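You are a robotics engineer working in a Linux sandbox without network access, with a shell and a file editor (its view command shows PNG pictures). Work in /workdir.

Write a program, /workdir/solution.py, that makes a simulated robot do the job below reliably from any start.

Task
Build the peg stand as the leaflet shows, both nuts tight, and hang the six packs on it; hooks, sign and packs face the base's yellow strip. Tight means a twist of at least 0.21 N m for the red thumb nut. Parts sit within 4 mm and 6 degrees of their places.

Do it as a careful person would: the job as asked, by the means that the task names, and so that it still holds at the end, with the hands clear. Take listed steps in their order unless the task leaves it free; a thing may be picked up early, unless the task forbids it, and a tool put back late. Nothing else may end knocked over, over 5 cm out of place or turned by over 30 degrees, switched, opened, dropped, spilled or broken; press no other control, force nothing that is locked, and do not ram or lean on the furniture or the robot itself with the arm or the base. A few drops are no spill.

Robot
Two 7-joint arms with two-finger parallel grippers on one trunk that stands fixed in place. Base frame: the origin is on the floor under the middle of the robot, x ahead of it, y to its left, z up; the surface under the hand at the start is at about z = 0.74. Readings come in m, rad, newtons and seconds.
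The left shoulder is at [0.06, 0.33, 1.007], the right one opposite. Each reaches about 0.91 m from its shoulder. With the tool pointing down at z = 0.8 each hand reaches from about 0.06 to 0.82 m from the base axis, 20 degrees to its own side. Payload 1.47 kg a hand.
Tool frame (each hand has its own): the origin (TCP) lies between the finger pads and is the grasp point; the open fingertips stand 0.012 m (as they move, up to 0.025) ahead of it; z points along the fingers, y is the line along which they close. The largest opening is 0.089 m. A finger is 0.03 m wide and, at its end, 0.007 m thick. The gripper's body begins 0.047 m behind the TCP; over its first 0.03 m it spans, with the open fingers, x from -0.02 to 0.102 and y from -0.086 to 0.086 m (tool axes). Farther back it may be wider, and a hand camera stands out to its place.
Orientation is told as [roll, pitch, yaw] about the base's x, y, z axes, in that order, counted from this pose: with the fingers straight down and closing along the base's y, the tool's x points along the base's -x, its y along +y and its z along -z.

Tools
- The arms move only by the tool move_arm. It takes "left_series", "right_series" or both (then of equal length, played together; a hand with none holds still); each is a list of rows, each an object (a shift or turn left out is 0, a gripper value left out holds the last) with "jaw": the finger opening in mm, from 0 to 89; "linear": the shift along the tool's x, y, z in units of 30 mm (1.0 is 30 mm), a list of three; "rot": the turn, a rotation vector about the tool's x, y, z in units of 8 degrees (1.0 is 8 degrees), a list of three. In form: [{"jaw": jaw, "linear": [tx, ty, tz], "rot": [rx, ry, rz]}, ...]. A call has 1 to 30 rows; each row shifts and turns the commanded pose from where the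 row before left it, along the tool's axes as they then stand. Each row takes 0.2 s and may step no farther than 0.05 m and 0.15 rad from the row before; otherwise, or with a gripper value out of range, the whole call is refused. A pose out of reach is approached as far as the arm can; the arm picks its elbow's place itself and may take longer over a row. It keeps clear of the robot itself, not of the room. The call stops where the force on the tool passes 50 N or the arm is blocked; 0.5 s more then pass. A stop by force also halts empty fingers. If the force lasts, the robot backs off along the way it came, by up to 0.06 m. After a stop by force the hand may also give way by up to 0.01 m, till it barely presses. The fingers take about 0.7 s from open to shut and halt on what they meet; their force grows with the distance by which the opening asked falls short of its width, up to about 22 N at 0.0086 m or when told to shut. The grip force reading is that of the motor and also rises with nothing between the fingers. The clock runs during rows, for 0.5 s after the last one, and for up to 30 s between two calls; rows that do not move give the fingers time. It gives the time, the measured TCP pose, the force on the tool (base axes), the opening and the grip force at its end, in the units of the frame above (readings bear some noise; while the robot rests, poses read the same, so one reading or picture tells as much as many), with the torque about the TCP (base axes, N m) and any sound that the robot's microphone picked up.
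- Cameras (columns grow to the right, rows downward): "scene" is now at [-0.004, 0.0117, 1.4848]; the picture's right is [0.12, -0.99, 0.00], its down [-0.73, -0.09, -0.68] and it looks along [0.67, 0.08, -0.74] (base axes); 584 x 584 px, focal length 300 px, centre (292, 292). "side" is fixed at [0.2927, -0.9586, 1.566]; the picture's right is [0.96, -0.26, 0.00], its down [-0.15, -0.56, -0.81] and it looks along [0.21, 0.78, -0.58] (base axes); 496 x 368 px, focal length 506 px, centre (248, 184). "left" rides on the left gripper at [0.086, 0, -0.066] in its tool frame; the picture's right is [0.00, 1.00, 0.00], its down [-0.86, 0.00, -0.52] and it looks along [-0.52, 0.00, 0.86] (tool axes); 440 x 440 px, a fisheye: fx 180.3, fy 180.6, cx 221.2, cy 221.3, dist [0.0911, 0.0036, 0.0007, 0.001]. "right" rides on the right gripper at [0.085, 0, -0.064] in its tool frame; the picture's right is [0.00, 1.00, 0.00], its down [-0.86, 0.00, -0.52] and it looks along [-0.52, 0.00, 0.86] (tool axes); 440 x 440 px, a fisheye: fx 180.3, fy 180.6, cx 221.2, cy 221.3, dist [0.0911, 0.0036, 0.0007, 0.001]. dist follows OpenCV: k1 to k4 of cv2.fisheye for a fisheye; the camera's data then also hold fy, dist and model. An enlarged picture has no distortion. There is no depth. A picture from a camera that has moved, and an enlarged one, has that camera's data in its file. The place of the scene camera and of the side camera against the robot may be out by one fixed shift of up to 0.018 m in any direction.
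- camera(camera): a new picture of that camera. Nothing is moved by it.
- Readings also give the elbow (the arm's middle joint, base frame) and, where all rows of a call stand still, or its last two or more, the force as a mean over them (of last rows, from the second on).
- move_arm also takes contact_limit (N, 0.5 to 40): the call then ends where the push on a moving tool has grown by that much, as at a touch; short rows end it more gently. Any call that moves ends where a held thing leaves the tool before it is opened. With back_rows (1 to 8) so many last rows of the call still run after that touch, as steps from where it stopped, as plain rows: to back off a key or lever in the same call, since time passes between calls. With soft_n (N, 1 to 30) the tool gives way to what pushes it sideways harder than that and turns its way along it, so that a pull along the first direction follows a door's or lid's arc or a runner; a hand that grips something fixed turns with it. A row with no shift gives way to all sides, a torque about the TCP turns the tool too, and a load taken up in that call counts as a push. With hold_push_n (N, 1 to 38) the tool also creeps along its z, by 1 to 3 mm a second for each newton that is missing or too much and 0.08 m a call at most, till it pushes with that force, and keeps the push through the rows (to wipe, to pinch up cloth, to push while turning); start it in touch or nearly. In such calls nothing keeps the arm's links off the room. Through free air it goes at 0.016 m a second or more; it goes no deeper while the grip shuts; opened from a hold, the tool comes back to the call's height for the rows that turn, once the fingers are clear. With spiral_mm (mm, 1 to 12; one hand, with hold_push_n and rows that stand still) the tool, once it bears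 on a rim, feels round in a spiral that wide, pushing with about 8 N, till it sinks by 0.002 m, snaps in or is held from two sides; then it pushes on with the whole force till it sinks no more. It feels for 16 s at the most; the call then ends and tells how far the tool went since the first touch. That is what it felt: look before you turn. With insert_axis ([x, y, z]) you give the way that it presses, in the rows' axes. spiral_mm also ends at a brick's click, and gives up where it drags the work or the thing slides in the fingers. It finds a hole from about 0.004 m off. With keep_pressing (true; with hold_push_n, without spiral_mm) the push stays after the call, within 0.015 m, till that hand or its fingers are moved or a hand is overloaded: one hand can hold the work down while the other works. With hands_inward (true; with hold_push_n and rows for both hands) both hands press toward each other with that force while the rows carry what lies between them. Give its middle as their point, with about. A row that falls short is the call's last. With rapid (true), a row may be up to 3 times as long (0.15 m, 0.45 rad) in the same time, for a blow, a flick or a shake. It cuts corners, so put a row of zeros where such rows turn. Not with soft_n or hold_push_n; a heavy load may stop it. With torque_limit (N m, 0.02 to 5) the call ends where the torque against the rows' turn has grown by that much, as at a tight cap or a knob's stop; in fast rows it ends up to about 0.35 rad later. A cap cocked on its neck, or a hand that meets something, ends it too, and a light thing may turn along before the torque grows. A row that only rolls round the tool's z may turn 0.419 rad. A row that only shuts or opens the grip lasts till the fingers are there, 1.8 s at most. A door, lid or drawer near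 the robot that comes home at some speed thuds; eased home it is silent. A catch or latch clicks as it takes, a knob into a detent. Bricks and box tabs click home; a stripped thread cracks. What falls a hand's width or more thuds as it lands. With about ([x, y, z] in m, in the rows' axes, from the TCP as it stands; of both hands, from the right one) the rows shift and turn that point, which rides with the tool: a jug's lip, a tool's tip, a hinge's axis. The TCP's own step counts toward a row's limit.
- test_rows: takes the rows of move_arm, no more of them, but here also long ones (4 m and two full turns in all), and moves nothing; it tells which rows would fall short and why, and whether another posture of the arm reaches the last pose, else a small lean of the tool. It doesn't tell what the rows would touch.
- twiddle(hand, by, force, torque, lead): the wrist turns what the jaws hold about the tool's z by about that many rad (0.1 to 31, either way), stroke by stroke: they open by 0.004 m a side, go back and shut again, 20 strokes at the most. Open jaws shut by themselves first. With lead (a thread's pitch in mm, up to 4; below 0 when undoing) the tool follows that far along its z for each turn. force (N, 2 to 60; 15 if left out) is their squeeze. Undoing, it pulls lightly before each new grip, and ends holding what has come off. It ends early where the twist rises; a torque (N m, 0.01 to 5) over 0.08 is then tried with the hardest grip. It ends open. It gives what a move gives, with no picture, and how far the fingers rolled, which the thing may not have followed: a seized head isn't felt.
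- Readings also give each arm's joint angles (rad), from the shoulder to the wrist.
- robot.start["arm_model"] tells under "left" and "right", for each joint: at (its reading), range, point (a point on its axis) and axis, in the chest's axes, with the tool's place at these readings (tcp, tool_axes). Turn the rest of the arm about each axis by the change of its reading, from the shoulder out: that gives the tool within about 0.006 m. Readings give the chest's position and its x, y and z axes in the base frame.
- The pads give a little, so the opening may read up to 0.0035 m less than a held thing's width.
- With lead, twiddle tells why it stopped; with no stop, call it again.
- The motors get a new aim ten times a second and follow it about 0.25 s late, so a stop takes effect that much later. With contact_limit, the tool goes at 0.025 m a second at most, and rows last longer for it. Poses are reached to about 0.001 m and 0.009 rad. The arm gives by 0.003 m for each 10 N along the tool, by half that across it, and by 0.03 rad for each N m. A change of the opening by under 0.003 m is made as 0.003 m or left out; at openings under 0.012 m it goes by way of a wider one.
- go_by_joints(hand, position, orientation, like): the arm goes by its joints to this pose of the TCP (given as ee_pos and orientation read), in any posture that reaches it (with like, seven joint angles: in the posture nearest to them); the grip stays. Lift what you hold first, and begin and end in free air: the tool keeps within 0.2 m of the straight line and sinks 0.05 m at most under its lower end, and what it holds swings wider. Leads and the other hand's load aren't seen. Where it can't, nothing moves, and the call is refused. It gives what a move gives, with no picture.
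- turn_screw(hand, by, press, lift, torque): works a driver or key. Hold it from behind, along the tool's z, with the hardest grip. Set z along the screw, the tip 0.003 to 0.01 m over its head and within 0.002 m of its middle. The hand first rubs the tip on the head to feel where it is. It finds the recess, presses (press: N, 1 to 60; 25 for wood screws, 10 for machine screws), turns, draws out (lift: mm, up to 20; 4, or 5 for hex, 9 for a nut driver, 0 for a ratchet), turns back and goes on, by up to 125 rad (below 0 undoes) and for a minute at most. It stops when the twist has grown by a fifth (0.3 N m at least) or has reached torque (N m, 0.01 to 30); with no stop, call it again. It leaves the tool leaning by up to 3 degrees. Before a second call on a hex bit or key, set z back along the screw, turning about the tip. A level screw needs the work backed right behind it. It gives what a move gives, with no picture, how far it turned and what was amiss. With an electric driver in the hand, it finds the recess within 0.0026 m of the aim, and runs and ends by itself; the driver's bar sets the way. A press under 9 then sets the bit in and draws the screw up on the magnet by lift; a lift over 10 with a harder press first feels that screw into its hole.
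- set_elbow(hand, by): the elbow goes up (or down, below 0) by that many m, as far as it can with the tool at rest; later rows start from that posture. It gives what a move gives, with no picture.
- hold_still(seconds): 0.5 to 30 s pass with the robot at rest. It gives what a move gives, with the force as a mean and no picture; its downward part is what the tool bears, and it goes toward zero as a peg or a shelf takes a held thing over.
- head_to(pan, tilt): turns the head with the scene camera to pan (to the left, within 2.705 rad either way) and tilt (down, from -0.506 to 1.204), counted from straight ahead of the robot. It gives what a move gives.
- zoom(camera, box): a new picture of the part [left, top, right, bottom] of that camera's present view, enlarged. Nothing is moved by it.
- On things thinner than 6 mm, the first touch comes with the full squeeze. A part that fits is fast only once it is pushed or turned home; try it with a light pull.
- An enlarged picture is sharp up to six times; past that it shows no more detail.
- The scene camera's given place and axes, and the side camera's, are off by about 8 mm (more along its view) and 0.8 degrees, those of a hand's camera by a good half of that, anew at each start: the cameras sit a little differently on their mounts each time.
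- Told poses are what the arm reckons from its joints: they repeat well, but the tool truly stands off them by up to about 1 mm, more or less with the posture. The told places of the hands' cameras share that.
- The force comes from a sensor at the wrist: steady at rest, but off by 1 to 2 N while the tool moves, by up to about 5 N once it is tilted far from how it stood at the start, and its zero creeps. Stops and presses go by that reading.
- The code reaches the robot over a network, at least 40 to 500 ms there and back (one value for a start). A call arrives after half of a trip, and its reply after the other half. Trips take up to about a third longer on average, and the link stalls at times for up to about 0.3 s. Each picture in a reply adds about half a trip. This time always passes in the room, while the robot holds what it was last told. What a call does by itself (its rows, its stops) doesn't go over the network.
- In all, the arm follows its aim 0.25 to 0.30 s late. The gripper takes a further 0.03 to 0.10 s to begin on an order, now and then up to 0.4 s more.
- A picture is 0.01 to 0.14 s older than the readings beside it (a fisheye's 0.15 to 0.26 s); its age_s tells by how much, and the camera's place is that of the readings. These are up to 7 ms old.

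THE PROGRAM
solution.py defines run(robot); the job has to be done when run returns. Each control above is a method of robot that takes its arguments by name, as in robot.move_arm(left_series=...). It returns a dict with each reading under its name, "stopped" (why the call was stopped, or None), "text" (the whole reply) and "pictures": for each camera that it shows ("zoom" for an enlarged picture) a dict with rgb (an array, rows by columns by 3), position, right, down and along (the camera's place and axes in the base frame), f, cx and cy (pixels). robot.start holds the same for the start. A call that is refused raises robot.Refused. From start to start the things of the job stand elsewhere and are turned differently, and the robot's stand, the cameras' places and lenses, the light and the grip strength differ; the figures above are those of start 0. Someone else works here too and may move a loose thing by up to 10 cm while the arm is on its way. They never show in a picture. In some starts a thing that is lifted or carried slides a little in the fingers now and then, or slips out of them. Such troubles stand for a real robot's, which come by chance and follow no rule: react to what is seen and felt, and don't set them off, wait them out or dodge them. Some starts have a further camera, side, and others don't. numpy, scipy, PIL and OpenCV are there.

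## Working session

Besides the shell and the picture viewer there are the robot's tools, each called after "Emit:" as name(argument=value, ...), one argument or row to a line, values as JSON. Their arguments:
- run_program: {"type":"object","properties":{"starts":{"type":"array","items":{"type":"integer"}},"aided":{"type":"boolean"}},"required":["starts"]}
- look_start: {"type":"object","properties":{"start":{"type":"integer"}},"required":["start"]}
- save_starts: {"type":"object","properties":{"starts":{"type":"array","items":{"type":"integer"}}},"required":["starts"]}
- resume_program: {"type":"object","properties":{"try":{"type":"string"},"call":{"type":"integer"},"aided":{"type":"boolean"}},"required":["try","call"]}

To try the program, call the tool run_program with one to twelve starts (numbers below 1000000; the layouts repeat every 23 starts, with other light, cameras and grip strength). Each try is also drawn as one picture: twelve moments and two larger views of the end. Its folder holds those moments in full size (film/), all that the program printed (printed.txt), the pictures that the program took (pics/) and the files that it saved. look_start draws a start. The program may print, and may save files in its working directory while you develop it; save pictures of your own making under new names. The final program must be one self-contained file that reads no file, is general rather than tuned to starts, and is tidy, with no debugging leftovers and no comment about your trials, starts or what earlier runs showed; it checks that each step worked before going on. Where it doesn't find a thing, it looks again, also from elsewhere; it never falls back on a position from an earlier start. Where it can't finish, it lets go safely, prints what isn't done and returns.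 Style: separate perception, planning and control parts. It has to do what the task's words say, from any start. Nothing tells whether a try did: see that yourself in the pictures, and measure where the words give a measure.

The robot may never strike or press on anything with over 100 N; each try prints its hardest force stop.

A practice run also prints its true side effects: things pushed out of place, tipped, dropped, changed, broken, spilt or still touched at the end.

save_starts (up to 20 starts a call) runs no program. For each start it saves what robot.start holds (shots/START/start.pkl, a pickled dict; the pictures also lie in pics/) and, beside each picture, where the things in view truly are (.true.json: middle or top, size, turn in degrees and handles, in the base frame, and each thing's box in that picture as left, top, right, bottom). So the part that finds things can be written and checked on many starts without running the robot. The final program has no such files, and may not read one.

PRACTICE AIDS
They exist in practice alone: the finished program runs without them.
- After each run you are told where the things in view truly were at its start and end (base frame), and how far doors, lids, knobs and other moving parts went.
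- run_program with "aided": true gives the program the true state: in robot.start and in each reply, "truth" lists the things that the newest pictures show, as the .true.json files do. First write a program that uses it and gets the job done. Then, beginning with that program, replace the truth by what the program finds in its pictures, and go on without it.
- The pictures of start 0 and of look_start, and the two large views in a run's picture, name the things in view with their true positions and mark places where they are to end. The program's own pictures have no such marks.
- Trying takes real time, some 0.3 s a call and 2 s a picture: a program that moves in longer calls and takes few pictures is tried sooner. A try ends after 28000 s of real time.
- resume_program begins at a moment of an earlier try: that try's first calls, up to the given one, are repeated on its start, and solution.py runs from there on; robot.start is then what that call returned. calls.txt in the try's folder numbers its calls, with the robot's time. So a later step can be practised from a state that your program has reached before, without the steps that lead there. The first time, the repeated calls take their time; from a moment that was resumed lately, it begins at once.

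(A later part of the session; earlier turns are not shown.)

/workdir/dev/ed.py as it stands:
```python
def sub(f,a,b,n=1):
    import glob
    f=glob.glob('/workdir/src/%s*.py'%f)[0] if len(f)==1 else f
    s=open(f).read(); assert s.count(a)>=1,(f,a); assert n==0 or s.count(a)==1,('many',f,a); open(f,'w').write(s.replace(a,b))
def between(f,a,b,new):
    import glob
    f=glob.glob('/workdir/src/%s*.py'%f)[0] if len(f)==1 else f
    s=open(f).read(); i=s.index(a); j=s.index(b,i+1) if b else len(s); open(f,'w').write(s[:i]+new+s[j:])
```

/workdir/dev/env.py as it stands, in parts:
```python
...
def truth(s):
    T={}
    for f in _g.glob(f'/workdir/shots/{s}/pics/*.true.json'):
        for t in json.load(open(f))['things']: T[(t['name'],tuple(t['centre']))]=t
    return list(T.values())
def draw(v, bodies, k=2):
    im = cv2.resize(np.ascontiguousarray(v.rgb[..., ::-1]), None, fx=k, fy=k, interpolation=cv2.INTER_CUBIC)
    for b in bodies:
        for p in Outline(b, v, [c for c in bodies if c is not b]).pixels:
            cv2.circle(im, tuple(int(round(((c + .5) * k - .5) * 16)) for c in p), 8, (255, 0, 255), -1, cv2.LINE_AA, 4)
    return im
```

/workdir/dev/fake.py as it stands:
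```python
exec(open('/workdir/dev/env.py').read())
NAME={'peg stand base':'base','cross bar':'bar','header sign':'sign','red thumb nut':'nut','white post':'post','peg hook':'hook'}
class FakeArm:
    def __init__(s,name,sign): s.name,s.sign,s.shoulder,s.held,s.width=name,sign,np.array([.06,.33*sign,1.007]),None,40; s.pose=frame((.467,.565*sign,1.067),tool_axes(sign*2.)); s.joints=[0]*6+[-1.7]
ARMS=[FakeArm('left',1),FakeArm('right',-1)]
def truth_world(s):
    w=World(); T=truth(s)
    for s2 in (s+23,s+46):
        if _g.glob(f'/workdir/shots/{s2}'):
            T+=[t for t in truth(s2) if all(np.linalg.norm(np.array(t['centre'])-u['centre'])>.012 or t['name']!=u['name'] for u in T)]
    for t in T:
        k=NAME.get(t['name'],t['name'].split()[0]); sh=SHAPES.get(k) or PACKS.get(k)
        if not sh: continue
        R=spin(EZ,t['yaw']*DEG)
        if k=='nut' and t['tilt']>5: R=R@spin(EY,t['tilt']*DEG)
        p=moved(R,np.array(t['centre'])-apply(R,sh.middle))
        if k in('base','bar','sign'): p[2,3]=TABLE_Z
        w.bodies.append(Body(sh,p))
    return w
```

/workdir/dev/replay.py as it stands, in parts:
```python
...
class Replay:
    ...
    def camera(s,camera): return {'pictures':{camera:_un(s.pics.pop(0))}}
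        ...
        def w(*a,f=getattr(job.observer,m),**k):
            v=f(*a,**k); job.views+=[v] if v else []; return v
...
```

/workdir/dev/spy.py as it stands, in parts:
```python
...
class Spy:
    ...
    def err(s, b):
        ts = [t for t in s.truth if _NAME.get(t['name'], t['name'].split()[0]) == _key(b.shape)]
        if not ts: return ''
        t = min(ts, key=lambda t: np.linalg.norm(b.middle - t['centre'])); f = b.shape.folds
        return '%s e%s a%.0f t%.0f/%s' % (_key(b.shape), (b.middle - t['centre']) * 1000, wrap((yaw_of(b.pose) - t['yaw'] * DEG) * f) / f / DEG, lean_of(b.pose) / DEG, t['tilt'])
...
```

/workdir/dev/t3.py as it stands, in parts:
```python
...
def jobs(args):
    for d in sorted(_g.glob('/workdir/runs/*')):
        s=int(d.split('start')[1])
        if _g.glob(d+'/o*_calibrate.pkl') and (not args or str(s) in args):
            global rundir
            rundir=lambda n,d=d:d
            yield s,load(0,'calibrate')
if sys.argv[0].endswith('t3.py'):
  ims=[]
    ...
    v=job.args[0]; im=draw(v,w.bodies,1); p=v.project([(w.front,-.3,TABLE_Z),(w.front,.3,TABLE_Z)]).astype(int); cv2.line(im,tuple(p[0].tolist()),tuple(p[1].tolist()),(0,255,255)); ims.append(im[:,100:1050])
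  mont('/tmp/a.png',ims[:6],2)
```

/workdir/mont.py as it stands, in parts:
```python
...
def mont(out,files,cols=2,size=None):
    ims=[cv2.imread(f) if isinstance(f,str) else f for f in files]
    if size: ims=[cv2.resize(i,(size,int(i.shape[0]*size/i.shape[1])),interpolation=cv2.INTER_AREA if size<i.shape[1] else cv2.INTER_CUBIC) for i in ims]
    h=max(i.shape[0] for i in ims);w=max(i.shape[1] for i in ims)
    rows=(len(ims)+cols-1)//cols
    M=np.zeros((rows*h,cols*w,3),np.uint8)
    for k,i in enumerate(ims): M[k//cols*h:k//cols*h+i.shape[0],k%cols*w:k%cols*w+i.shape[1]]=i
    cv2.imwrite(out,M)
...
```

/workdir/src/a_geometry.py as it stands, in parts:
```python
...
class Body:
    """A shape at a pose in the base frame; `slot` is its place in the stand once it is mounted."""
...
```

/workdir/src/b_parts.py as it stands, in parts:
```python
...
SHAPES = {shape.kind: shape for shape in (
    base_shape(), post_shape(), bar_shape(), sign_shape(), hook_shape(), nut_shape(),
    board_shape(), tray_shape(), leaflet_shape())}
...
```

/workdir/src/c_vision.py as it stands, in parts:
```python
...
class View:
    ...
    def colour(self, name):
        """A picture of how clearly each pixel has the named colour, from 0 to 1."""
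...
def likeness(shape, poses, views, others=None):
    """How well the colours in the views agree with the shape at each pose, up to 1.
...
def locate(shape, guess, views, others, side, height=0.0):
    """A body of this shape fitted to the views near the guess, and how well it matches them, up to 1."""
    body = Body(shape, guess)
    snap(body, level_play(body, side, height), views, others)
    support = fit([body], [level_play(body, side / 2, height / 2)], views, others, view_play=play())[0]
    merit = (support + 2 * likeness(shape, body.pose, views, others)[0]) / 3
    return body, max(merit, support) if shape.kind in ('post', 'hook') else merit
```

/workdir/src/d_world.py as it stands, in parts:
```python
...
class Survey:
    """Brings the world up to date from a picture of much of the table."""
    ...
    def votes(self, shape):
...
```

Emit:
run_program(
  starts=[233,238,243,244,245,246,247,248,249,250,251,252],
)

```text
start 233: the program ran to its end; ended at 59 s after 34 calls; force stops 0; side effects: none; picture: runs/020_start233/film.png
truly, at the start (base frame, m): peg stand base middle [0.651, 0.001, 0.762], turned -101.0 degrees; white post middle [0.672, 0.382, 0.842], turned -96.0 degrees; white post middle [0.662, 0.293, 0.842], turned -96.0 degrees; cross bar middle [0.395, -0.081, 0.748], turned 89.0 degrees; header sign middle [0.5, 0.059, 0.766], turned -86.0 degrees; peg hook middle [0.564, 0.409, 0.775], turned -96.0 degrees; green hand wipes pack middle [0.494, -0.302, 0.798], turned -66.0 degrees; green hand wipes pack middle [0.648, -0.338, 0.798], turned -71.0 degrees; peg hook middle [0.557, 0.35, 0.775], turned -96.0 degrees; pink face wipes pack middle [0.527, -0.386, 0.798], turned -66.0 degrees; pink face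 wipes pack middle [0.554, -0.278, 0.798], turned -71.0 degrees; peg hook middle [0.55, 0.29, 0.775], turned -96.0 degrees; blue lens wipes pack middle [0.615, -0.254, 0.798], turned -66.0 degrees; blue lens wipes pack middle [0.588, -0.362, 0.798], turned -71.0 degrees; red thumb nut middle [0.714, 0.393, 0.751], turned -78.0 degrees; red thumb nut middle [0.678, 0.228, 0.754], turned 0.0 degrees
truly, at the end (base frame, m): peg stand base middle [0.651, 0.001, 0.762], turned -101.0 degrees; white post middle [0.672, 0.382, 0.842], turned -96.0 degrees; white post middle [0.662, 0.293, 0.842], turned -96.0 degrees; cross bar middle [0.395, -0.081, 0.748], turned 89.0 degrees; header sign middle [0.5, 0.059, 0.766], turned -86.0 degrees; peg hook middle [0.564, 0.409, 0.775], turned -96.0 degrees; green hand wipes pack middle [0.494, -0.302, 0.798], turned -66.0 degrees; green hand wipes pack middle [0.648, -0.338, 0.798], turned -71.0 degrees; peg hook middle [0.557, 0.35, 0.775], turned -96.0 degrees; pink face wipes pack middle [0.527, -0.386, 0.798], turned -66.0 degrees; pink face wipes pack middle [0.554, -0.278, 0.798], turned -71.0 degrees; peg hook middle [0.55, 0.29, 0.775], turned -96.0 degrees; blue lens wipes pack middle [0.615, -0.254, 0.798], turned -66.0 degrees; blue lens wipes pack middle [0.588, -0.362, 0.798], turned -71.0 degrees; red thumb nut middle [0.714, 0.393, 0.751], turned -78.0 degrees; red thumb nut middle [0.678, 0.228, 0.754], turned 0.0 degrees

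start 238: the program ran to its end; ended at 58 s after 35 calls; force stops 0; side effects: none; picture: runs/020_start238/film.png
truly, at the start (base frame, m): peg stand base middle [0.71, -0.032, 0.762], turned -88.0 degrees; white post middle [0.78, 0.293, 0.842], turned -90.0 degrees; white post middle [0.78, 0.204, 0.842], turned -90.0 degrees; cross bar middle [0.473, -0.009, 0.748], turned -84.0 degrees; header sign middle [0.539, -0.078, 0.766], turned -88.0 degrees; peg hook middle [0.669, 0.308, 0.775], turned -90.0 degrees; green hand wipes pack middle [0.595, -0.304, 0.798], turned -121.0 degrees; green hand wipes pack middle [0.655, -0.45, 0.798], turned -126.0 degrees; peg hook middle [0.67, 0.248, 0.775], turned -90.0 degrees; pink face wipes pack middle [0.546, -0.379, 0.798], turned -121.0 degrees; pink face wipes pack middle [0.65, -0.339, 0.798], turned -126.0 degrees; peg hook middle [0.67, 0.188, 0.775], turned -90.0 degrees; blue lens wipes pack middle [0.704, -0.375, 0.798], turned -121.0 degrees; blue lens wipes pack middle [0.601, -0.415, 0.798], turned -126.0 degrees; red thumb nut middle [0.793, 0.157, 0.76], turned -45.0 degrees; red thumb nut middle [0.719, 0.387, 0.748], turned 149.0 degrees
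truly, at the end (base frame, m): peg stand base middle [0.71, -0.032, 0.762], turned -88.0 degrees; white post middle [0.78, 0.293, 0.842], turned -90.0 degrees; white post middle [0.78, 0.204, 0.842], turned -90.0 degrees; cross bar middle [0.473, -0.009, 0.748], turned -84.0 degrees; header sign middle [0.539, -0.078, 0.766], turned -88.0 degrees; peg hook middle [0.669, 0.308, 0.775], turned -90.0 degrees; green hand wipes pack middle [0.595, -0.304, 0.798], turned -121.0 degrees; green hand wipes pack middle [0.655, -0.45, 0.798], turned -126.0 degrees; peg hook middle [0.67, 0.248, 0.775], turned -90.0 degrees; pink face wipes pack middle [0.546, -0.379, 0.798], turned -121.0 degrees; pink face wipes pack middle [0.65, -0.339, 0.798], turned -126.0 degrees; peg hook middle [0.67, 0.188, 0.775], turned -90.0 degrees; blue lens wipes pack middle [0.704, -0.375, 0.798], turned -121.0 degrees; blue lens wipes pack middle [0.601, -0.415, 0.798], turned -126.0 degrees; red thumb nut middle [0.793, 0.157, 0.76], turned -45.0 degrees; red thumb nut middle [0.719, 0.387, 0.748], turned 149.0 degrees

start 243: the program ran to its end; ended at 54 s after 34 calls; force stops 0; side effects: none; picture: runs/020_start243/film.png
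truly, at the start (base frame, m): peg stand base middle [0.691, -0.026, 0.762], turned 86.0 degrees; white post middle [0.783, 0.296, 0.842], turned -89.0 degrees; white post middle [0.784, 0.206, 0.842], turned -89.0 degrees; cross bar middle [0.429, -0.085, 0.748], turned -88.0 degrees; header sign middle [0.562, -0.031, 0.766], turned -95.0 degrees; peg hook middle [0.673, 0.31, 0.775], turned -89.0 degrees; green hand wipes pack middle [0.584, -0.259, 0.798], turned -125.0 degrees; green hand wipes pack middle [0.635, -0.409, 0.798], turned -130.0 degrees; peg hook middle [0.673, 0.25, 0.775], turned -89.0 degrees; pink face wipes pack middle [0.53, -0.332, 0.798], turned -125.0 degrees; pink face wipes pack middle [0.636, -0.298, 0.798], turned -130.0 degrees; peg hook middle [0.674, 0.19, 0.775], turned -89.0 degrees; blue lens wipes pack middle [0.688, -0.337, 0.798], turned -125.0 degrees; blue lens wipes pack middle [0.582, -0.37, 0.798], turned -130.0 degrees; red thumb nut middle [0.659, 0.414, 0.748], turned 14.0 degrees; red thumb nut middle [0.46, 0.232, 0.748], turned -172.0 degrees
truly, at the end (base frame, m): peg stand base middle [0.691, -0.026, 0.762], turned 86.0 degrees; white post middle [0.783, 0.296, 0.842], turned -89.0 degrees; white post middle [0.784, 0.206, 0.842], turned -89.0 degrees; cross bar middle [0.429, -0.085, 0.748], turned -88.0 degrees; header sign middle [0.562, -0.031, 0.766], turned -95.0 degrees; peg hook middle [0.673, 0.31, 0.775], turned -89.0 degrees; green hand wipes pack middle [0.584, -0.259, 0.798], turned -125.0 degrees; green hand wipes pack middle [0.635, -0.409, 0.798], turned -130.0 degrees; peg hook middle [0.673, 0.25, 0.775], turned -89.0 degrees; pink face wipes pack middle [0.53, -0.332, 0.798], turned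 -125.0 degrees; pink face wipes pack middle [0.636, -0.298, 0.798], turned -130.0 degrees; peg hook middle [0.674, 0.19, 0.775], turned -89.0 degrees; blue lens wipes pack middle [0.688, -0.337, 0.798], turned -125.0 degrees; blue lens wipes pack middle [0.582, -0.37, 0.798], turned -130.0 degrees; red thumb nut middle [0.659, 0.414, 0.748], turned 14.0 degrees; red thumb nut middle [0.46, 0.232, 0.748], turned -172.0 degrees

start 244: the program ran to its end; ended at 56 s after 34 calls; force stops 0; side effects: none; picture: runs/020_start244/film.png
truly, at the start (base frame, m): peg stand base middle [0.548, 0.042, 0.762], turned -93.0 degrees; white post middle [0.554, 0.389, 0.842], turned -90.0 degrees; white post middle [0.553, 0.299, 0.842], turned -90.0 degrees; cross bar middle [0.367, -0.008, 0.748], turned -101.0 degrees; header sign middle [0.435, 0.07, 0.766], turned -90.0 degrees; peg hook middle [0.443, 0.404, 0.775], turned -90.0 degrees; green hand wipes pack middle [0.532, -0.257, 0.798], turned -64.0 degrees; green hand wipes pack middle [0.687, -0.286, 0.798], turned -69.0 degrees; peg hook middle [0.443, 0.344, 0.775], turned -90.0 degrees; pink face wipes pack middle [0.568, -0.34, 0.798], turned -64.0 degrees; pink face wipes pack middle [0.591, -0.231, 0.798], turned -69.0 degrees; peg hook middle [0.443, 0.284, 0.775], turned -90.0 degrees; blue lens wipes pack middle [0.65, -0.204, 0.798], turned -64.0 degrees; blue lens wipes pack middle [0.628, -0.313, 0.798], turned -69.0 degrees; red thumb nut middle [0.444, 0.503, 0.748], turned -126.0 degrees; red thumb nut middle [0.673, 0.451, 0.748], turned 42.0 degrees
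truly, at the end (base frame, m): peg stand base middle [0.548, 0.042, 0.762], turned -93.0 degrees; white post middle [0.554, 0.389, 0.842], turned -90.0 degrees; white post middle [0.553, 0.299, 0.842], turned -90.0 degrees; cross bar middle [0.367, -0.008, 0.748], turned -101.0 degrees; header sign middle [0.435, 0.07, 0.766], turned -90.0 degrees; peg hook middle [0.443, 0.404, 0.775], turned -90.0 degrees; green hand wipes pack middle [0.532, -0.257, 0.798], turned -64.0 degrees; green hand wipes pack middle [0.687, -0.286, 0.798], turned -69.0 degrees; peg hook middle [0.443, 0.344, 0.775], turned -90.0 degrees; pink face wipes pack middle [0.568, -0.34, 0.798], turned -64.0 degrees; pink face wipes pack middle [0.591, -0.231, 0.798], turned -69.0 degrees; peg hook middle [0.443, 0.284, 0.775], turned -90.0 degrees; blue lens wipes pack middle [0.65, -0.204, 0.798], turned -64.0 degrees; blue lens wipes pack middle [0.628, -0.313, 0.798], turned -69.0 degrees; red thumb nut middle [0.444, 0.503, 0.748], turned -126.0 degrees; red thumb nut middle [0.673, 0.451, 0.748], turned 42.0 degrees

start 245: the program ran to its end; ended at 54 s after 34 calls; force stops 0; side effects: none; picture: runs/020_start245/film.png
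truly, at the start (base frame, m): peg stand base middle [0.755, 0.005, 0.762], turned -108.0 degrees; white post middle [0.708, 0.334, 0.842], turned -91.0 degrees; white post middle [0.707, 0.244, 0.842], turned -91.0 degrees; cross bar middle [0.493, -0.013, 0.748], turned -86.0 degrees; header sign middle [0.577, 0.009, 0.766], turned -96.0 degrees; peg hook middle [0.598, 0.35, 0.775], turned -91.0 degrees; green hand wipes pack middle [0.532, -0.249, 0.798], turned -84.0 degrees; green hand wipes pack middle [0.669, -0.328, 0.798], turned -89.0 degrees; peg hook middle [0.597, 0.29, 0.775], turned -91.0 degrees; pink face wipes pack middle [0.539, -0.338, 0.798], turned -84.0 degrees; pink face wipes pack middle [0.597, -0.244, 0.798], turned -89.0 degrees; peg hook middle [0.596, 0.23, 0.775], turned -91.0 degrees; blue lens wipes pack middle [0.662, -0.238, 0.798], turned -84.0 degrees; blue lens wipes pack middle [0.604, -0.333, 0.798], turned -89.0 degrees; red thumb nut middle [0.468, 0.365, 0.75], turned -111.0 degrees; red thumb nut middle [0.765, 0.441, 0.748], turned -148.0 degrees
truly, at the end (base frame, m): peg stand base middle [0.755, 0.005, 0.762], turned -108.0 degrees; white post middle [0.708, 0.334, 0.842], turned -91.0 degrees; white post middle [0.707, 0.244, 0.842], turned -91.0 degrees; cross bar middle [0.493, -0.013, 0.748], turned -86.0 degrees; header sign middle [0.577, 0.009, 0.766], turned -96.0 degrees; peg hook middle [0.598, 0.35, 0.775], turned -91.0 degrees; green hand wipes pack middle [0.532, -0.249, 0.798], turned -84.0 degrees; green hand wipes pack middle [0.669, -0.328, 0.798], turned -89.0 degrees; peg hook middle [0.597, 0.29, 0.775], turned -91.0 degrees; pink face wipes pack middle [0.539, -0.338, 0.798], turned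 -84.0 degrees; pink face wipes pack middle [0.597, -0.244, 0.798], turned -89.0 degrees; peg hook middle [0.596, 0.23, 0.775], turned -91.0 degrees; blue lens wipes pack middle [0.662, -0.238, 0.798], turned -84.0 degrees; blue lens wipes pack middle [0.604, -0.333, 0.798], turned -89.0 degrees; red thumb nut middle [0.468, 0.365, 0.75], turned -111.0 degrees; red thumb nut middle [0.765, 0.441, 0.748], turned -148.0 degrees

start 246: the program ran to its end; ended at 54 s after 34 calls; force stops 0; side effects: none; picture: runs/020_start246/film.png
truly, at the start (base frame, m): peg stand base middle [0.559, 0.018, 0.762], turned -107.0 degrees; white post middle [0.516, 0.376, 0.842], turned -89.0 degrees; white post middle [0.518, 0.286, 0.842], turned -89.0 degrees; cross bar middle [0.303, -0.023, 0.748], turned -88.0 degrees; header sign middle [0.384, 0.032, 0.766], turned -98.0 degrees; peg hook middle [0.406, 0.388, 0.775], turned -89.0 degrees; green hand wipes pack middle [0.502, -0.252, 0.798], turned -85.0 degrees; green hand wipes pack middle [0.636, -0.336, 0.798], turned -90.0 degrees; peg hook middle [0.407, 0.328, 0.775], turned -89.0 degrees; pink face wipes pack middle [0.506, -0.342, 0.798], turned -85.0 degrees; pink face wipes pack middle [0.566, -0.249, 0.798], turned -90.0 degrees; peg hook middle [0.409, 0.268, 0.775], turned -89.0 degrees; blue lens wipes pack middle [0.631, -0.246, 0.798], turned -85.0 degrees; blue lens wipes pack middle [0.571, -0.339, 0.798], turned -90.0 degrees; red thumb nut middle [0.457, 0.461, 0.748], turned 43.0 degrees; red thumb nut middle [0.302, 0.319, 0.76], turned -31.0 degrees
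truly, at the end (base frame, m): peg stand base middle [0.559, 0.018, 0.762], turned -107.0 degrees; white post middle [0.516, 0.376, 0.842], turned -89.0 degrees; white post middle [0.518, 0.286, 0.842], turned -89.0 degrees; cross bar middle [0.303, -0.023, 0.748], turned -88.0 degrees; header sign middle [0.384, 0.032, 0.766], turned -98.0 degrees; peg hook middle [0.406, 0.388, 0.775], turned -89.0 degrees; green hand wipes pack middle [0.502, -0.252, 0.798], turned -85.0 degrees; green hand wipes pack middle [0.636, -0.336, 0.798], turned -90.0 degrees; peg hook middle [0.407, 0.328, 0.775], turned -89.0 degrees; pink face wipes pack middle [0.506, -0.342, 0.798], turned -85.0 degrees; pink face wipes pack middle [0.566, -0.249, 0.798], turned -90.0 degrees; peg hook middle [0.409, 0.268, 0.775], turned -89.0 degrees; blue lens wipes pack middle [0.631, -0.246, 0.798], turned -85.0 degrees; blue lens wipes pack middle [0.571, -0.339, 0.798], turned -90.0 degrees; red thumb nut middle [0.457, 0.461, 0.748], turned 43.0 degrees; red thumb nut middle [0.302, 0.319, 0.76], turned -31.0 degrees

start 247: the program ran to its end; ended at 59 s after 35 calls; force stops 0; side effects: none; picture: runs/020_start247/film.png
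truly, at the start (base frame, m): peg stand base middle [0.645, -0.11, 0.762], turned -88.0 degrees; white post middle [0.669, 0.287, 0.842], turned -87.0 degrees; white post middle [0.674, 0.197, 0.842], turned -87.0 degrees; cross bar middle [0.413, -0.117, 0.748], turned 104.0 degrees; header sign middle [0.5, -0.025, 0.766], turned -90.0 degrees; peg hook middle [0.559, 0.297, 0.775], turned -87.0 degrees; green hand wipes pack middle [0.428, -0.363, 0.798], turned -79.0 degrees; green hand wipes pack middle [0.57, -0.432, 0.798], turned -84.0 degrees; peg hook middle [0.561, 0.237, 0.775], turned -87.0 degrees; pink face wipes pack middle [0.442, -0.452, 0.798], turned -79.0 degrees; pink face wipes pack middle [0.492, -0.353, 0.798], turned -84.0 degrees; peg hook middle [0.564, 0.177, 0.775], turned -87.0 degrees; blue lens wipes pack middle [0.556, -0.343, 0.798], turned -79.0 degrees; blue lens wipes pack middle [0.506, -0.442, 0.798], turned -84.0 degrees; red thumb nut middle [0.374, 0.215, 0.748], turned -70.0 degrees; red thumb nut middle [0.553, 0.122, 0.748], turned -16.0 degrees
truly, at the end (base frame, m): peg stand base middle [0.645, -0.11, 0.762], turned -88.0 degrees; white post middle [0.669, 0.287, 0.842], turned -87.0 degrees; white post middle [0.674, 0.197, 0.842], turned -87.0 degrees; cross bar middle [0.413, -0.117, 0.748], turned 104.0 degrees; header sign middle [0.5, -0.025, 0.766], turned -90.0 degrees; peg hook middle [0.559, 0.297, 0.775], turned -87.0 degrees; green hand wipes pack middle [0.428, -0.363, 0.798], turned -79.0 degrees; green hand wipes pack middle [0.57, -0.432, 0.798], turned -84.0 degrees; peg hook middle [0.561, 0.237, 0.775], turned -87.0 degrees; pink face wipes pack middle [0.442, -0.452, 0.798], turned -79.0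 degrees; pink face wipes pack middle [0.492, -0.353, 0.798], turned -84.0 degrees; peg hook middle [0.564, 0.177, 0.775], turned -87.0 degrees; blue lens wipes pack middle [0.556, -0.343, 0.798], turned -79.0 degrees; blue lens wipes pack middle [0.506, -0.442, 0.798], turned -84.0 degrees; red thumb nut middle [0.374, 0.215, 0.748], turned -70.0 degrees; red thumb nut middle [0.553, 0.122, 0.748], turned -16.0 degrees

start 248: the program ran to its end; ended at 60 s after 35 calls; force stops 0; side effects: none; picture: runs/020_start248/film.png
truly, at the start (base frame, m): peg stand base middle [0.56, 0.023, 0.762], turned -82.0 degrees; white post middle [0.558, 0.383, 0.842], turned -89.0 degrees; white post middle [0.56, 0.293, 0.842], turned -89.0 degrees; cross bar middle [0.342, 0.06, 0.748], turned 87.0 degrees; header sign middle [0.403, 0.034, 0.766], turned -85.0 degrees; peg hook middle [0.448, 0.396, 0.775], turned -89.0 degrees; green hand wipes pack middle [0.438, -0.238, 0.798], turned -83.0 degrees; green hand wipes pack middle [0.576, -0.316, 0.798], turned -88.0 degrees; peg hook middle [0.449, 0.336, 0.775], turned -89.0 degrees; pink face wipes pack middle [0.446, -0.328, 0.798], turned -83.0 degrees; pink face wipes pack middle [0.503, -0.232, 0.798], turned -88.0 degrees; peg hook middle [0.45, 0.276, 0.775], turned -89.0 degrees; blue lens wipes pack middle [0.568, -0.227, 0.798], turned -83.0 degrees; blue lens wipes pack middle [0.511, -0.322, 0.798], turned -88.0 degrees; red thumb nut middle [0.66, 0.381, 0.748], turned -5.0 degrees; red thumb nut middle [0.605, 0.277, 0.748], turned -179.0 degrees
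truly, at the end (base frame, m): peg stand base middle [0.56, 0.023, 0.762], turned -82.0 degrees; white post middle [0.558, 0.383, 0.842], turned -89.0 degrees; white post middle [0.56, 0.293, 0.842], turned -89.0 degrees; cross bar middle [0.342, 0.06, 0.748], turned 87.0 degrees; header sign middle [0.403, 0.034, 0.766], turned -85.0 degrees; peg hook middle [0.448, 0.396, 0.775], turned -89.0 degrees; green hand wipes pack middle [0.438, -0.238, 0.798], turned -83.0 degrees; green hand wipes pack middle [0.576, -0.316, 0.798], turned -88.0 degrees; peg hook middle [0.449, 0.336, 0.775], turned -89.0 degrees; pink face wipes pack middle [0.446, -0.328, 0.798], turned -83.0 degrees; pink face wipes pack middle [0.503, -0.232, 0.798], turned -88.0 degrees; peg hook middle [0.45, 0.276, 0.775], turned -89.0 degrees; blue lens wipes pack middle [0.568, -0.227, 0.798], turned -83.0 degrees; blue lens wipes pack middle [0.511, -0.322, 0.798], turned -88.0 degrees; red thumb nut middle [0.66, 0.381, 0.748], turned -5.0 degrees; red thumb nut middle [0.605, 0.277, 0.748], turned -179.0 degrees

start 249: the program ran to its end; ended at 61 s after 36 calls; force stops 0; side effects: none; picture: runs/020_start249/film.png
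truly, at the start (base frame, m): peg stand base middle [0.649, 0.04, 0.762], turned -99.0 degrees; white post middle [0.684, 0.36, 0.842], turned -103.0 degrees; white post middle [0.664, 0.272, 0.842], turned -103.0 degrees; cross bar middle [0.397, -0.038, 0.748], turned -92.0 degrees; header sign middle [0.488, -0.045, 0.766], turned 86.0 degrees; peg hook middle [0.58, 0.399, 0.775], turned -103.0 degrees; green hand wipes pack middle [0.583, -0.265, 0.798], turned -57.0 degrees; green hand wipes pack middle [0.741, -0.276, 0.798], turned -62.0 degrees; peg hook middle [0.567, 0.341, 0.775], turned -103.0 degrees; pink face wipes pack middle [0.629, -0.342, 0.798], turned -57.0 degrees; pink face wipes pack middle [0.639, -0.232, 0.798], turned -62.0 degrees; peg hook middle [0.553, 0.282, 0.775], turned -103.0 degrees; blue lens wipes pack middle [0.695, -0.199, 0.798], turned -57.0 degrees; blue lens wipes pack middle [0.685, -0.309, 0.798], turned -62.0 degrees; red thumb nut middle [0.712, 0.304, 0.753], turned 108.0 degrees; red thumb nut middle [0.389, 0.294, 0.748], turned 19.0 degrees
truly, at the end (base frame, m): peg stand base middle [0.649, 0.04, 0.762], turned -99.0 degrees; white post middle [0.684, 0.36, 0.842], turned -103.0 degrees; white post middle [0.664, 0.272, 0.842], turned -103.0 degrees; cross bar middle [0.397, -0.038, 0.748], turned -92.0 degrees; header sign middle [0.488, -0.045, 0.766], turned 86.0 degrees; peg hook middle [0.58, 0.399, 0.775], turned -103.0 degrees; green hand wipes pack middle [0.583, -0.265, 0.798], turned -57.0 degrees; green hand wipes pack middle [0.741, -0.276, 0.798], turned -62.0 degrees; peg hook middle [0.567, 0.341, 0.775], turned -103.0 degrees; pink face wipes pack middle [0.629, -0.342, 0.798], turned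 -57.0 degrees; pink face wipes pack middle [0.639, -0.232, 0.798], turned -62.0 degrees; peg hook middle [0.553, 0.282, 0.775], turned -103.0 degrees; blue lens wipes pack middle [0.695, -0.199, 0.798], turned -57.0 degrees; blue lens wipes pack middle [0.685, -0.309, 0.798], turned -62.0 degrees; red thumb nut middle [0.712, 0.304, 0.753], turned 108.0 degrees; red thumb nut middle [0.389, 0.294, 0.748], turned 19.0 degrees

start 250: the program ran to its end; ended at 58 s after 34 calls; force stops 0; side effects: none; picture: runs/020_start250/film.png
truly, at the start (base frame, m): peg stand base middle [0.638, -0.045, 0.762], turned -80.0 degrees; white post middle [0.704, 0.335, 0.842], turned -78.0 degrees; white post middle [0.722, 0.247, 0.842], turned -78.0 degrees; cross bar middle [0.408, -0.066, 0.748], turned -101.0 degrees; header sign middle [0.505, -0.058, 0.766], turned -92.0 degrees; peg hook middle [0.593, 0.328, 0.775], turned -78.0 degrees; green hand wipes pack middle [0.45, -0.291, 0.798], turned -100.0 degrees; green hand wipes pack middle [0.559, -0.405, 0.798], turned -105.0 degrees; peg hook middle [0.605, 0.269, 0.775], turned -78.0 degrees; pink face wipes pack middle [0.432, -0.379, 0.798], turned -100.0 degrees; pink face wipes pack middle [0.514, -0.304, 0.798], turned -105.0 degrees; peg hook middle [0.617, 0.21, 0.775], turned -78.0 degrees; blue lens wipes pack middle [0.578, -0.317, 0.798], turned -100.0 degrees; blue lens wipes pack middle [0.496, -0.392, 0.798], turned -105.0 degrees; red thumb nut middle [0.36, 0.224, 0.748], turned 120.0 degrees; red thumb nut middle [0.419, 0.397, 0.748], turned -65.0 degrees
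truly, at the end (base frame, m): peg stand base middle [0.638, -0.045, 0.762], turned -80.0 degrees; white post middle [0.704, 0.335, 0.842], turned -78.0 degrees; white post middle [0.722, 0.247, 0.842], turned -78.0 degrees; cross bar middle [0.408, -0.066, 0.748], turned -101.0 degrees; header sign middle [0.505, -0.058, 0.766], turned -92.0 degrees; peg hook middle [0.593, 0.328, 0.775], turned -78.0 degrees; green hand wipes pack middle [0.45, -0.291, 0.798], turned -100.0 degrees; green hand wipes pack middle [0.559, -0.405, 0.798], turned -105.0 degrees; peg hook middle [0.605, 0.269, 0.775], turned -78.0 degrees; pink face wipes pack middle [0.432, -0.379, 0.798], turned -100.0 degrees; pink face wipes pack middle [0.514, -0.304, 0.798], turned -105.0 degrees; peg hook middle [0.617, 0.21, 0.775], turned -78.0 degrees; blue lens wipes pack middle [0.578, -0.317, 0.798], turned -100.0 degrees; blue lens wipes pack middle [0.496, -0.392, 0.798], turned -105.0 degrees; red thumb nut middle [0.36, 0.224, 0.748], turned 120.0 degrees; red thumb nut middle [0.419, 0.397, 0.748], turned -65.0 degrees

start 251: the program ran to its end; ended at 63 s after 34 calls; force stops 0; side effects: none; picture: runs/020_start251/film.png
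truly, at the start (base frame, m): peg stand base middle [0.626, 0.025, 0.762], turned -88.0 degrees; white post middle [0.744, 0.368, 0.842], turned -92.0 degrees; white post middle [0.74, 0.278, 0.842], turned -92.0 degrees; cross bar middle [0.487, 0.035, 0.748], turned -100.0 degrees; header sign middle [0.417, -0.029, 0.766], turned -92.0 degrees; peg hook middle [0.634, 0.387, 0.775], turned -92.0 degrees; green hand wipes pack middle [0.509, -0.265, 0.798], turned -96.0 degrees; green hand wipes pack middle [0.625, -0.373, 0.798], turned -101.0 degrees; peg hook middle [0.632, 0.327, 0.775], turned -92.0 degrees; pink face wipes pack middle [0.496, -0.354, 0.798], turned -96.0 degrees; pink face wipes pack middle [0.573, -0.274, 0.798], turned -101.0 degrees; peg hook middle [0.63, 0.267, 0.775], turned -92.0 degrees; blue lens wipes pack middle [0.638, -0.284, 0.798], turned -96.0 degrees; blue lens wipes pack middle [0.56, -0.364, 0.798], turned -101.0 degrees; red thumb nut middle [0.689, 0.464, 0.748], turned -8.0 degrees; red thumb nut middle [0.495, 0.267, 0.748], turned 161.0 degrees
truly, at the end (base frame, m): peg stand base middle [0.626, 0.025, 0.762], turned -88.0 degrees; white post middle [0.744, 0.368, 0.842], turned -92.0 degrees; white post middle [0.74, 0.278, 0.842], turned -92.0 degrees; cross bar middle [0.487, 0.035, 0.748], turned -100.0 degrees; header sign middle [0.417, -0.029, 0.766], turned -92.0 degrees; peg hook middle [0.634, 0.387, 0.775], turned -92.0 degrees; green hand wipes pack middle [0.509, -0.265, 0.798], turned -96.0 degrees; green hand wipes pack middle [0.625, -0.373, 0.798], turned -101.0 degrees; peg hook middle [0.632, 0.327, 0.775], turned -92.0 degrees; pink face wipes pack middle [0.496, -0.354, 0.798], turned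 -96.0 degrees; pink face wipes pack middle [0.573, -0.274, 0.798], turned -101.0 degrees; peg hook middle [0.63, 0.267, 0.775], turned -92.0 degrees; blue lens wipes pack middle [0.638, -0.284, 0.798], turned -96.0 degrees; blue lens wipes pack middle [0.56, -0.364, 0.798], turned -101.0 degrees; red thumb nut middle [0.689, 0.464, 0.748], turned -8.0 degrees; red thumb nut middle [0.495, 0.267, 0.748], turned 161.0 degrees

start 252: the program ran to its end; ended at 68 s after 33 calls; force stops 0; side effects: none; picture: runs/020_start252/film.png
truly, at the start (base frame, m): peg stand base middle [0.643, -0.031, 0.762], turned -104.0 degrees; white post middle [0.656, 0.294, 0.842], turned -92.0 degrees; white post middle [0.653, 0.204, 0.842], turned -92.0 degrees; cross bar middle [0.409, -0.053, 0.748], turned 94.0 degrees; header sign middle [0.496, -0.037, 0.766], turned -91.0 degrees; peg hook middle [0.546, 0.313, 0.775], turned -92.0 degrees; green hand wipes pack middle [0.528, -0.337, 0.798], turned -57.0 degrees; green hand wipes pack middle [0.686, -0.347, 0.798], turned -62.0 degrees; peg hook middle [0.544, 0.253, 0.775], turned -92.0 degrees; pink face wipes pack middle [0.574, -0.414, 0.798], turned -57.0 degrees; pink face wipes pack middle [0.584, -0.303, 0.798], turned -62.0 degrees; peg hook middle [0.542, 0.193, 0.775], turned -92.0 degrees; blue lens wipes pack middle [0.64, -0.27, 0.798], turned -57.0 degrees; blue lens wipes pack middle [0.63, -0.381, 0.798], turned -62.0 degrees; red thumb nut middle [0.474, 0.363, 0.754], turned 177.0 degrees; red thumb nut middle [0.693, 0.402, 0.748], turned -135.0 degrees
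truly, at the end (base frame, m): peg stand base middle [0.643, -0.031, 0.762], turned -104.0 degrees; white post middle [0.656, 0.294, 0.842], turned -92.0 degrees; white post middle [0.653, 0.204, 0.842], turned -92.0 degrees; cross bar middle [0.409, -0.053, 0.748], turned 94.0 degrees; header sign middle [0.496, -0.037, 0.766], turned -91.0 degrees; peg hook middle [0.546, 0.313, 0.775], turned -92.0 degrees; green hand wipes pack middle [0.528, -0.337, 0.798], turned -57.0 degrees; green hand wipes pack middle [0.686, -0.347, 0.798], turned -62.0 degrees; peg hook middle [0.544, 0.253, 0.775], turned -92.0 degrees; pink face wipes pack middle [0.574, -0.414, 0.798], turned -57.0 degrees; pink face wipes pack middle [0.584, -0.303, 0.798], turned -62.0 degrees; peg hook middle [0.542, 0.193, 0.775], turned -92.0 degrees; blue lens wipes pack middle [0.64, -0.27, 0.798], turned -57.0 degrees; blue lens wipes pack middle [0.63, -0.381, 0.798], turned -62.0 degrees; red thumb nut middle [0.474, 0.363, 0.754], turned 177.0 degrees; red thumb nut middle [0.693, 0.402, 0.748], turned -135.0 degrees
```

```bash
cd /workdir
grep -l "Traceback\|fall short" runs/020_*/log.txt; (python3 dev/t3.py 233 238 243 244 245 246 > /tmp/o1 &  python3 dev/t3.py 247 248 249 250 251 252 > /tmp/o2; wait; cat /tmp/o1 /tmp/o2)
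```

```text
233 3 True 22s front 0.349 worst 2.0 ['nut'] nut e[ 0.4 -0.1  1.3] a-0 t109/90
238 8 True 24s front 0.398 worst 2.1 [] 
243 13 True 23s front 0.399 worst 3.6 [] green e[ 3.2 -2.7 -0. ] a3 t1/0
244 14 True 36s front 0.307 worst 3.5 [] nut e[-2.1 -0.7  5.1] a10 t90/0
245 15 True 28s front 0.455 worst 3.9 [] 
246 16 True 27s front 0.255 worst 3.4 [] nut e[ 3.8  1.7 -0. ] a7 t4/0
247 17 True 28s front 0.345 worst 3.2 [] 
248 18 False 23s front 0.158 worst 0.0 [] base e[-331.8  314.2    0. ] a-8 t0/0; green e[ -3.  -10.4  -0. ] a-1 t1/0; green e[ -5.9 -13.6  -0. ] a-2 t1/0; pink e[ -3.2 -11.8  -0. ] a-1 t0/0; pink e[ -5.6 -10.6  -0. ] a-1 t1/0; blue e[ -5.4 -12.3  -0. ] a-1 t1/0; blue e[ -3.4 -12.5  -0. ] a-1 t1/0; post e[15.1 -7.5  0.5] a-2 t1/0; post e[12.5 -8.5  0.5] a-2 t1/0; hook e[ 9.3 -5.7  0.5] a-2 t1/1; hook e[11.7 -4.   0.5] a-4 t3/1; hook e[ 9.5 -4.9  0.5] a-4 t4/1; bar e[ 1. -4.  0.] a-0 t0/0; sign e[ 1.8 -5.1  0.5] a-1 t0/0; nut e[ 11.8 -10.6  -0. ] a6 t2/0; nut e[  9.6 -10.6   0. ] a4 t1/0
249 19 True 22s front 0.359 worst 3.8 ['nut'] 
250 20 True 32s front 0.346 worst 3.6 [] 
251 21 True 28s front 0.402 worst 3.4 [] 
252 22 True 27s front 0.357 worst 2.3 ['pink'] green e[ 33.1   1.5 -25.9] a74 t90/0; nut e[ 1.1 -0.2 -1.4] a5 t50/90
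```

```bash
cd /workdir && cat > /tmp/l5.py <<'EOF'
exec(open('/workdir/dev/t3.py').read().replace("sys.argv[0].endswith('t3.py')","False"))
ims=[]
for s,job in jobs(['248','252']):
    job.spy.truth=truth(s%23); v=job.args[0]; w=job.world
    if s==248:
        w.bodies=[]; sh=SHAPES['base']; S=Survey(w,v)
        for g in S.votes(sh):
            b,m=locate(sh,g,[v],w.bodies,20); print(s,job.spy.err(Body(sh,g)),'%.2f'%likeness(sh,g,[v])[0],'->',job.spy.err(b),'%.2f %.2f'%(m,likeness(sh,b.pose,[v],w.bodies)[0]))
        ims+=[draw(v,[],1),cv2.cvtColor((255*v.colour('black')).astype(np.uint8),cv2.COLOR_GRAY2BGR)]; print(v.camera.grey)
    else:
        job.redo(); ims+=[draw(v,w.bodies,1),(255*np.stack([v.colour(c) for c in('blue','green','pink')],-1)).astype(np.uint8)]
mont('/tmp/a.png',ims,2)
EOF
python3 /tmp/l5.py
```

```text
248 base e[ 0. 25.  0.] a-0 t0/0 0.66 -> base e[-1.7 21.3  0. ] a0 t0/0 0.53 0.60
248 base e[-348.  313.    0.] a-4 t0/0 0.66 -> base e[-345.2  312.3    0. ] a-4 t0/0 0.56 0.75
248 base e[ 12. -59.   0.] a-0 t0/0 0.64 -> base e[ 10.2 -60.1   0. ] a0 t0/0 0.49 0.59
248 base e[-348.  277.    0.] a-8 t0/0 0.60 -> base e[-341.4  292.7    0. ] a-8 t0/0 0.51 0.64
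[120.4 128.1 137. ]
```

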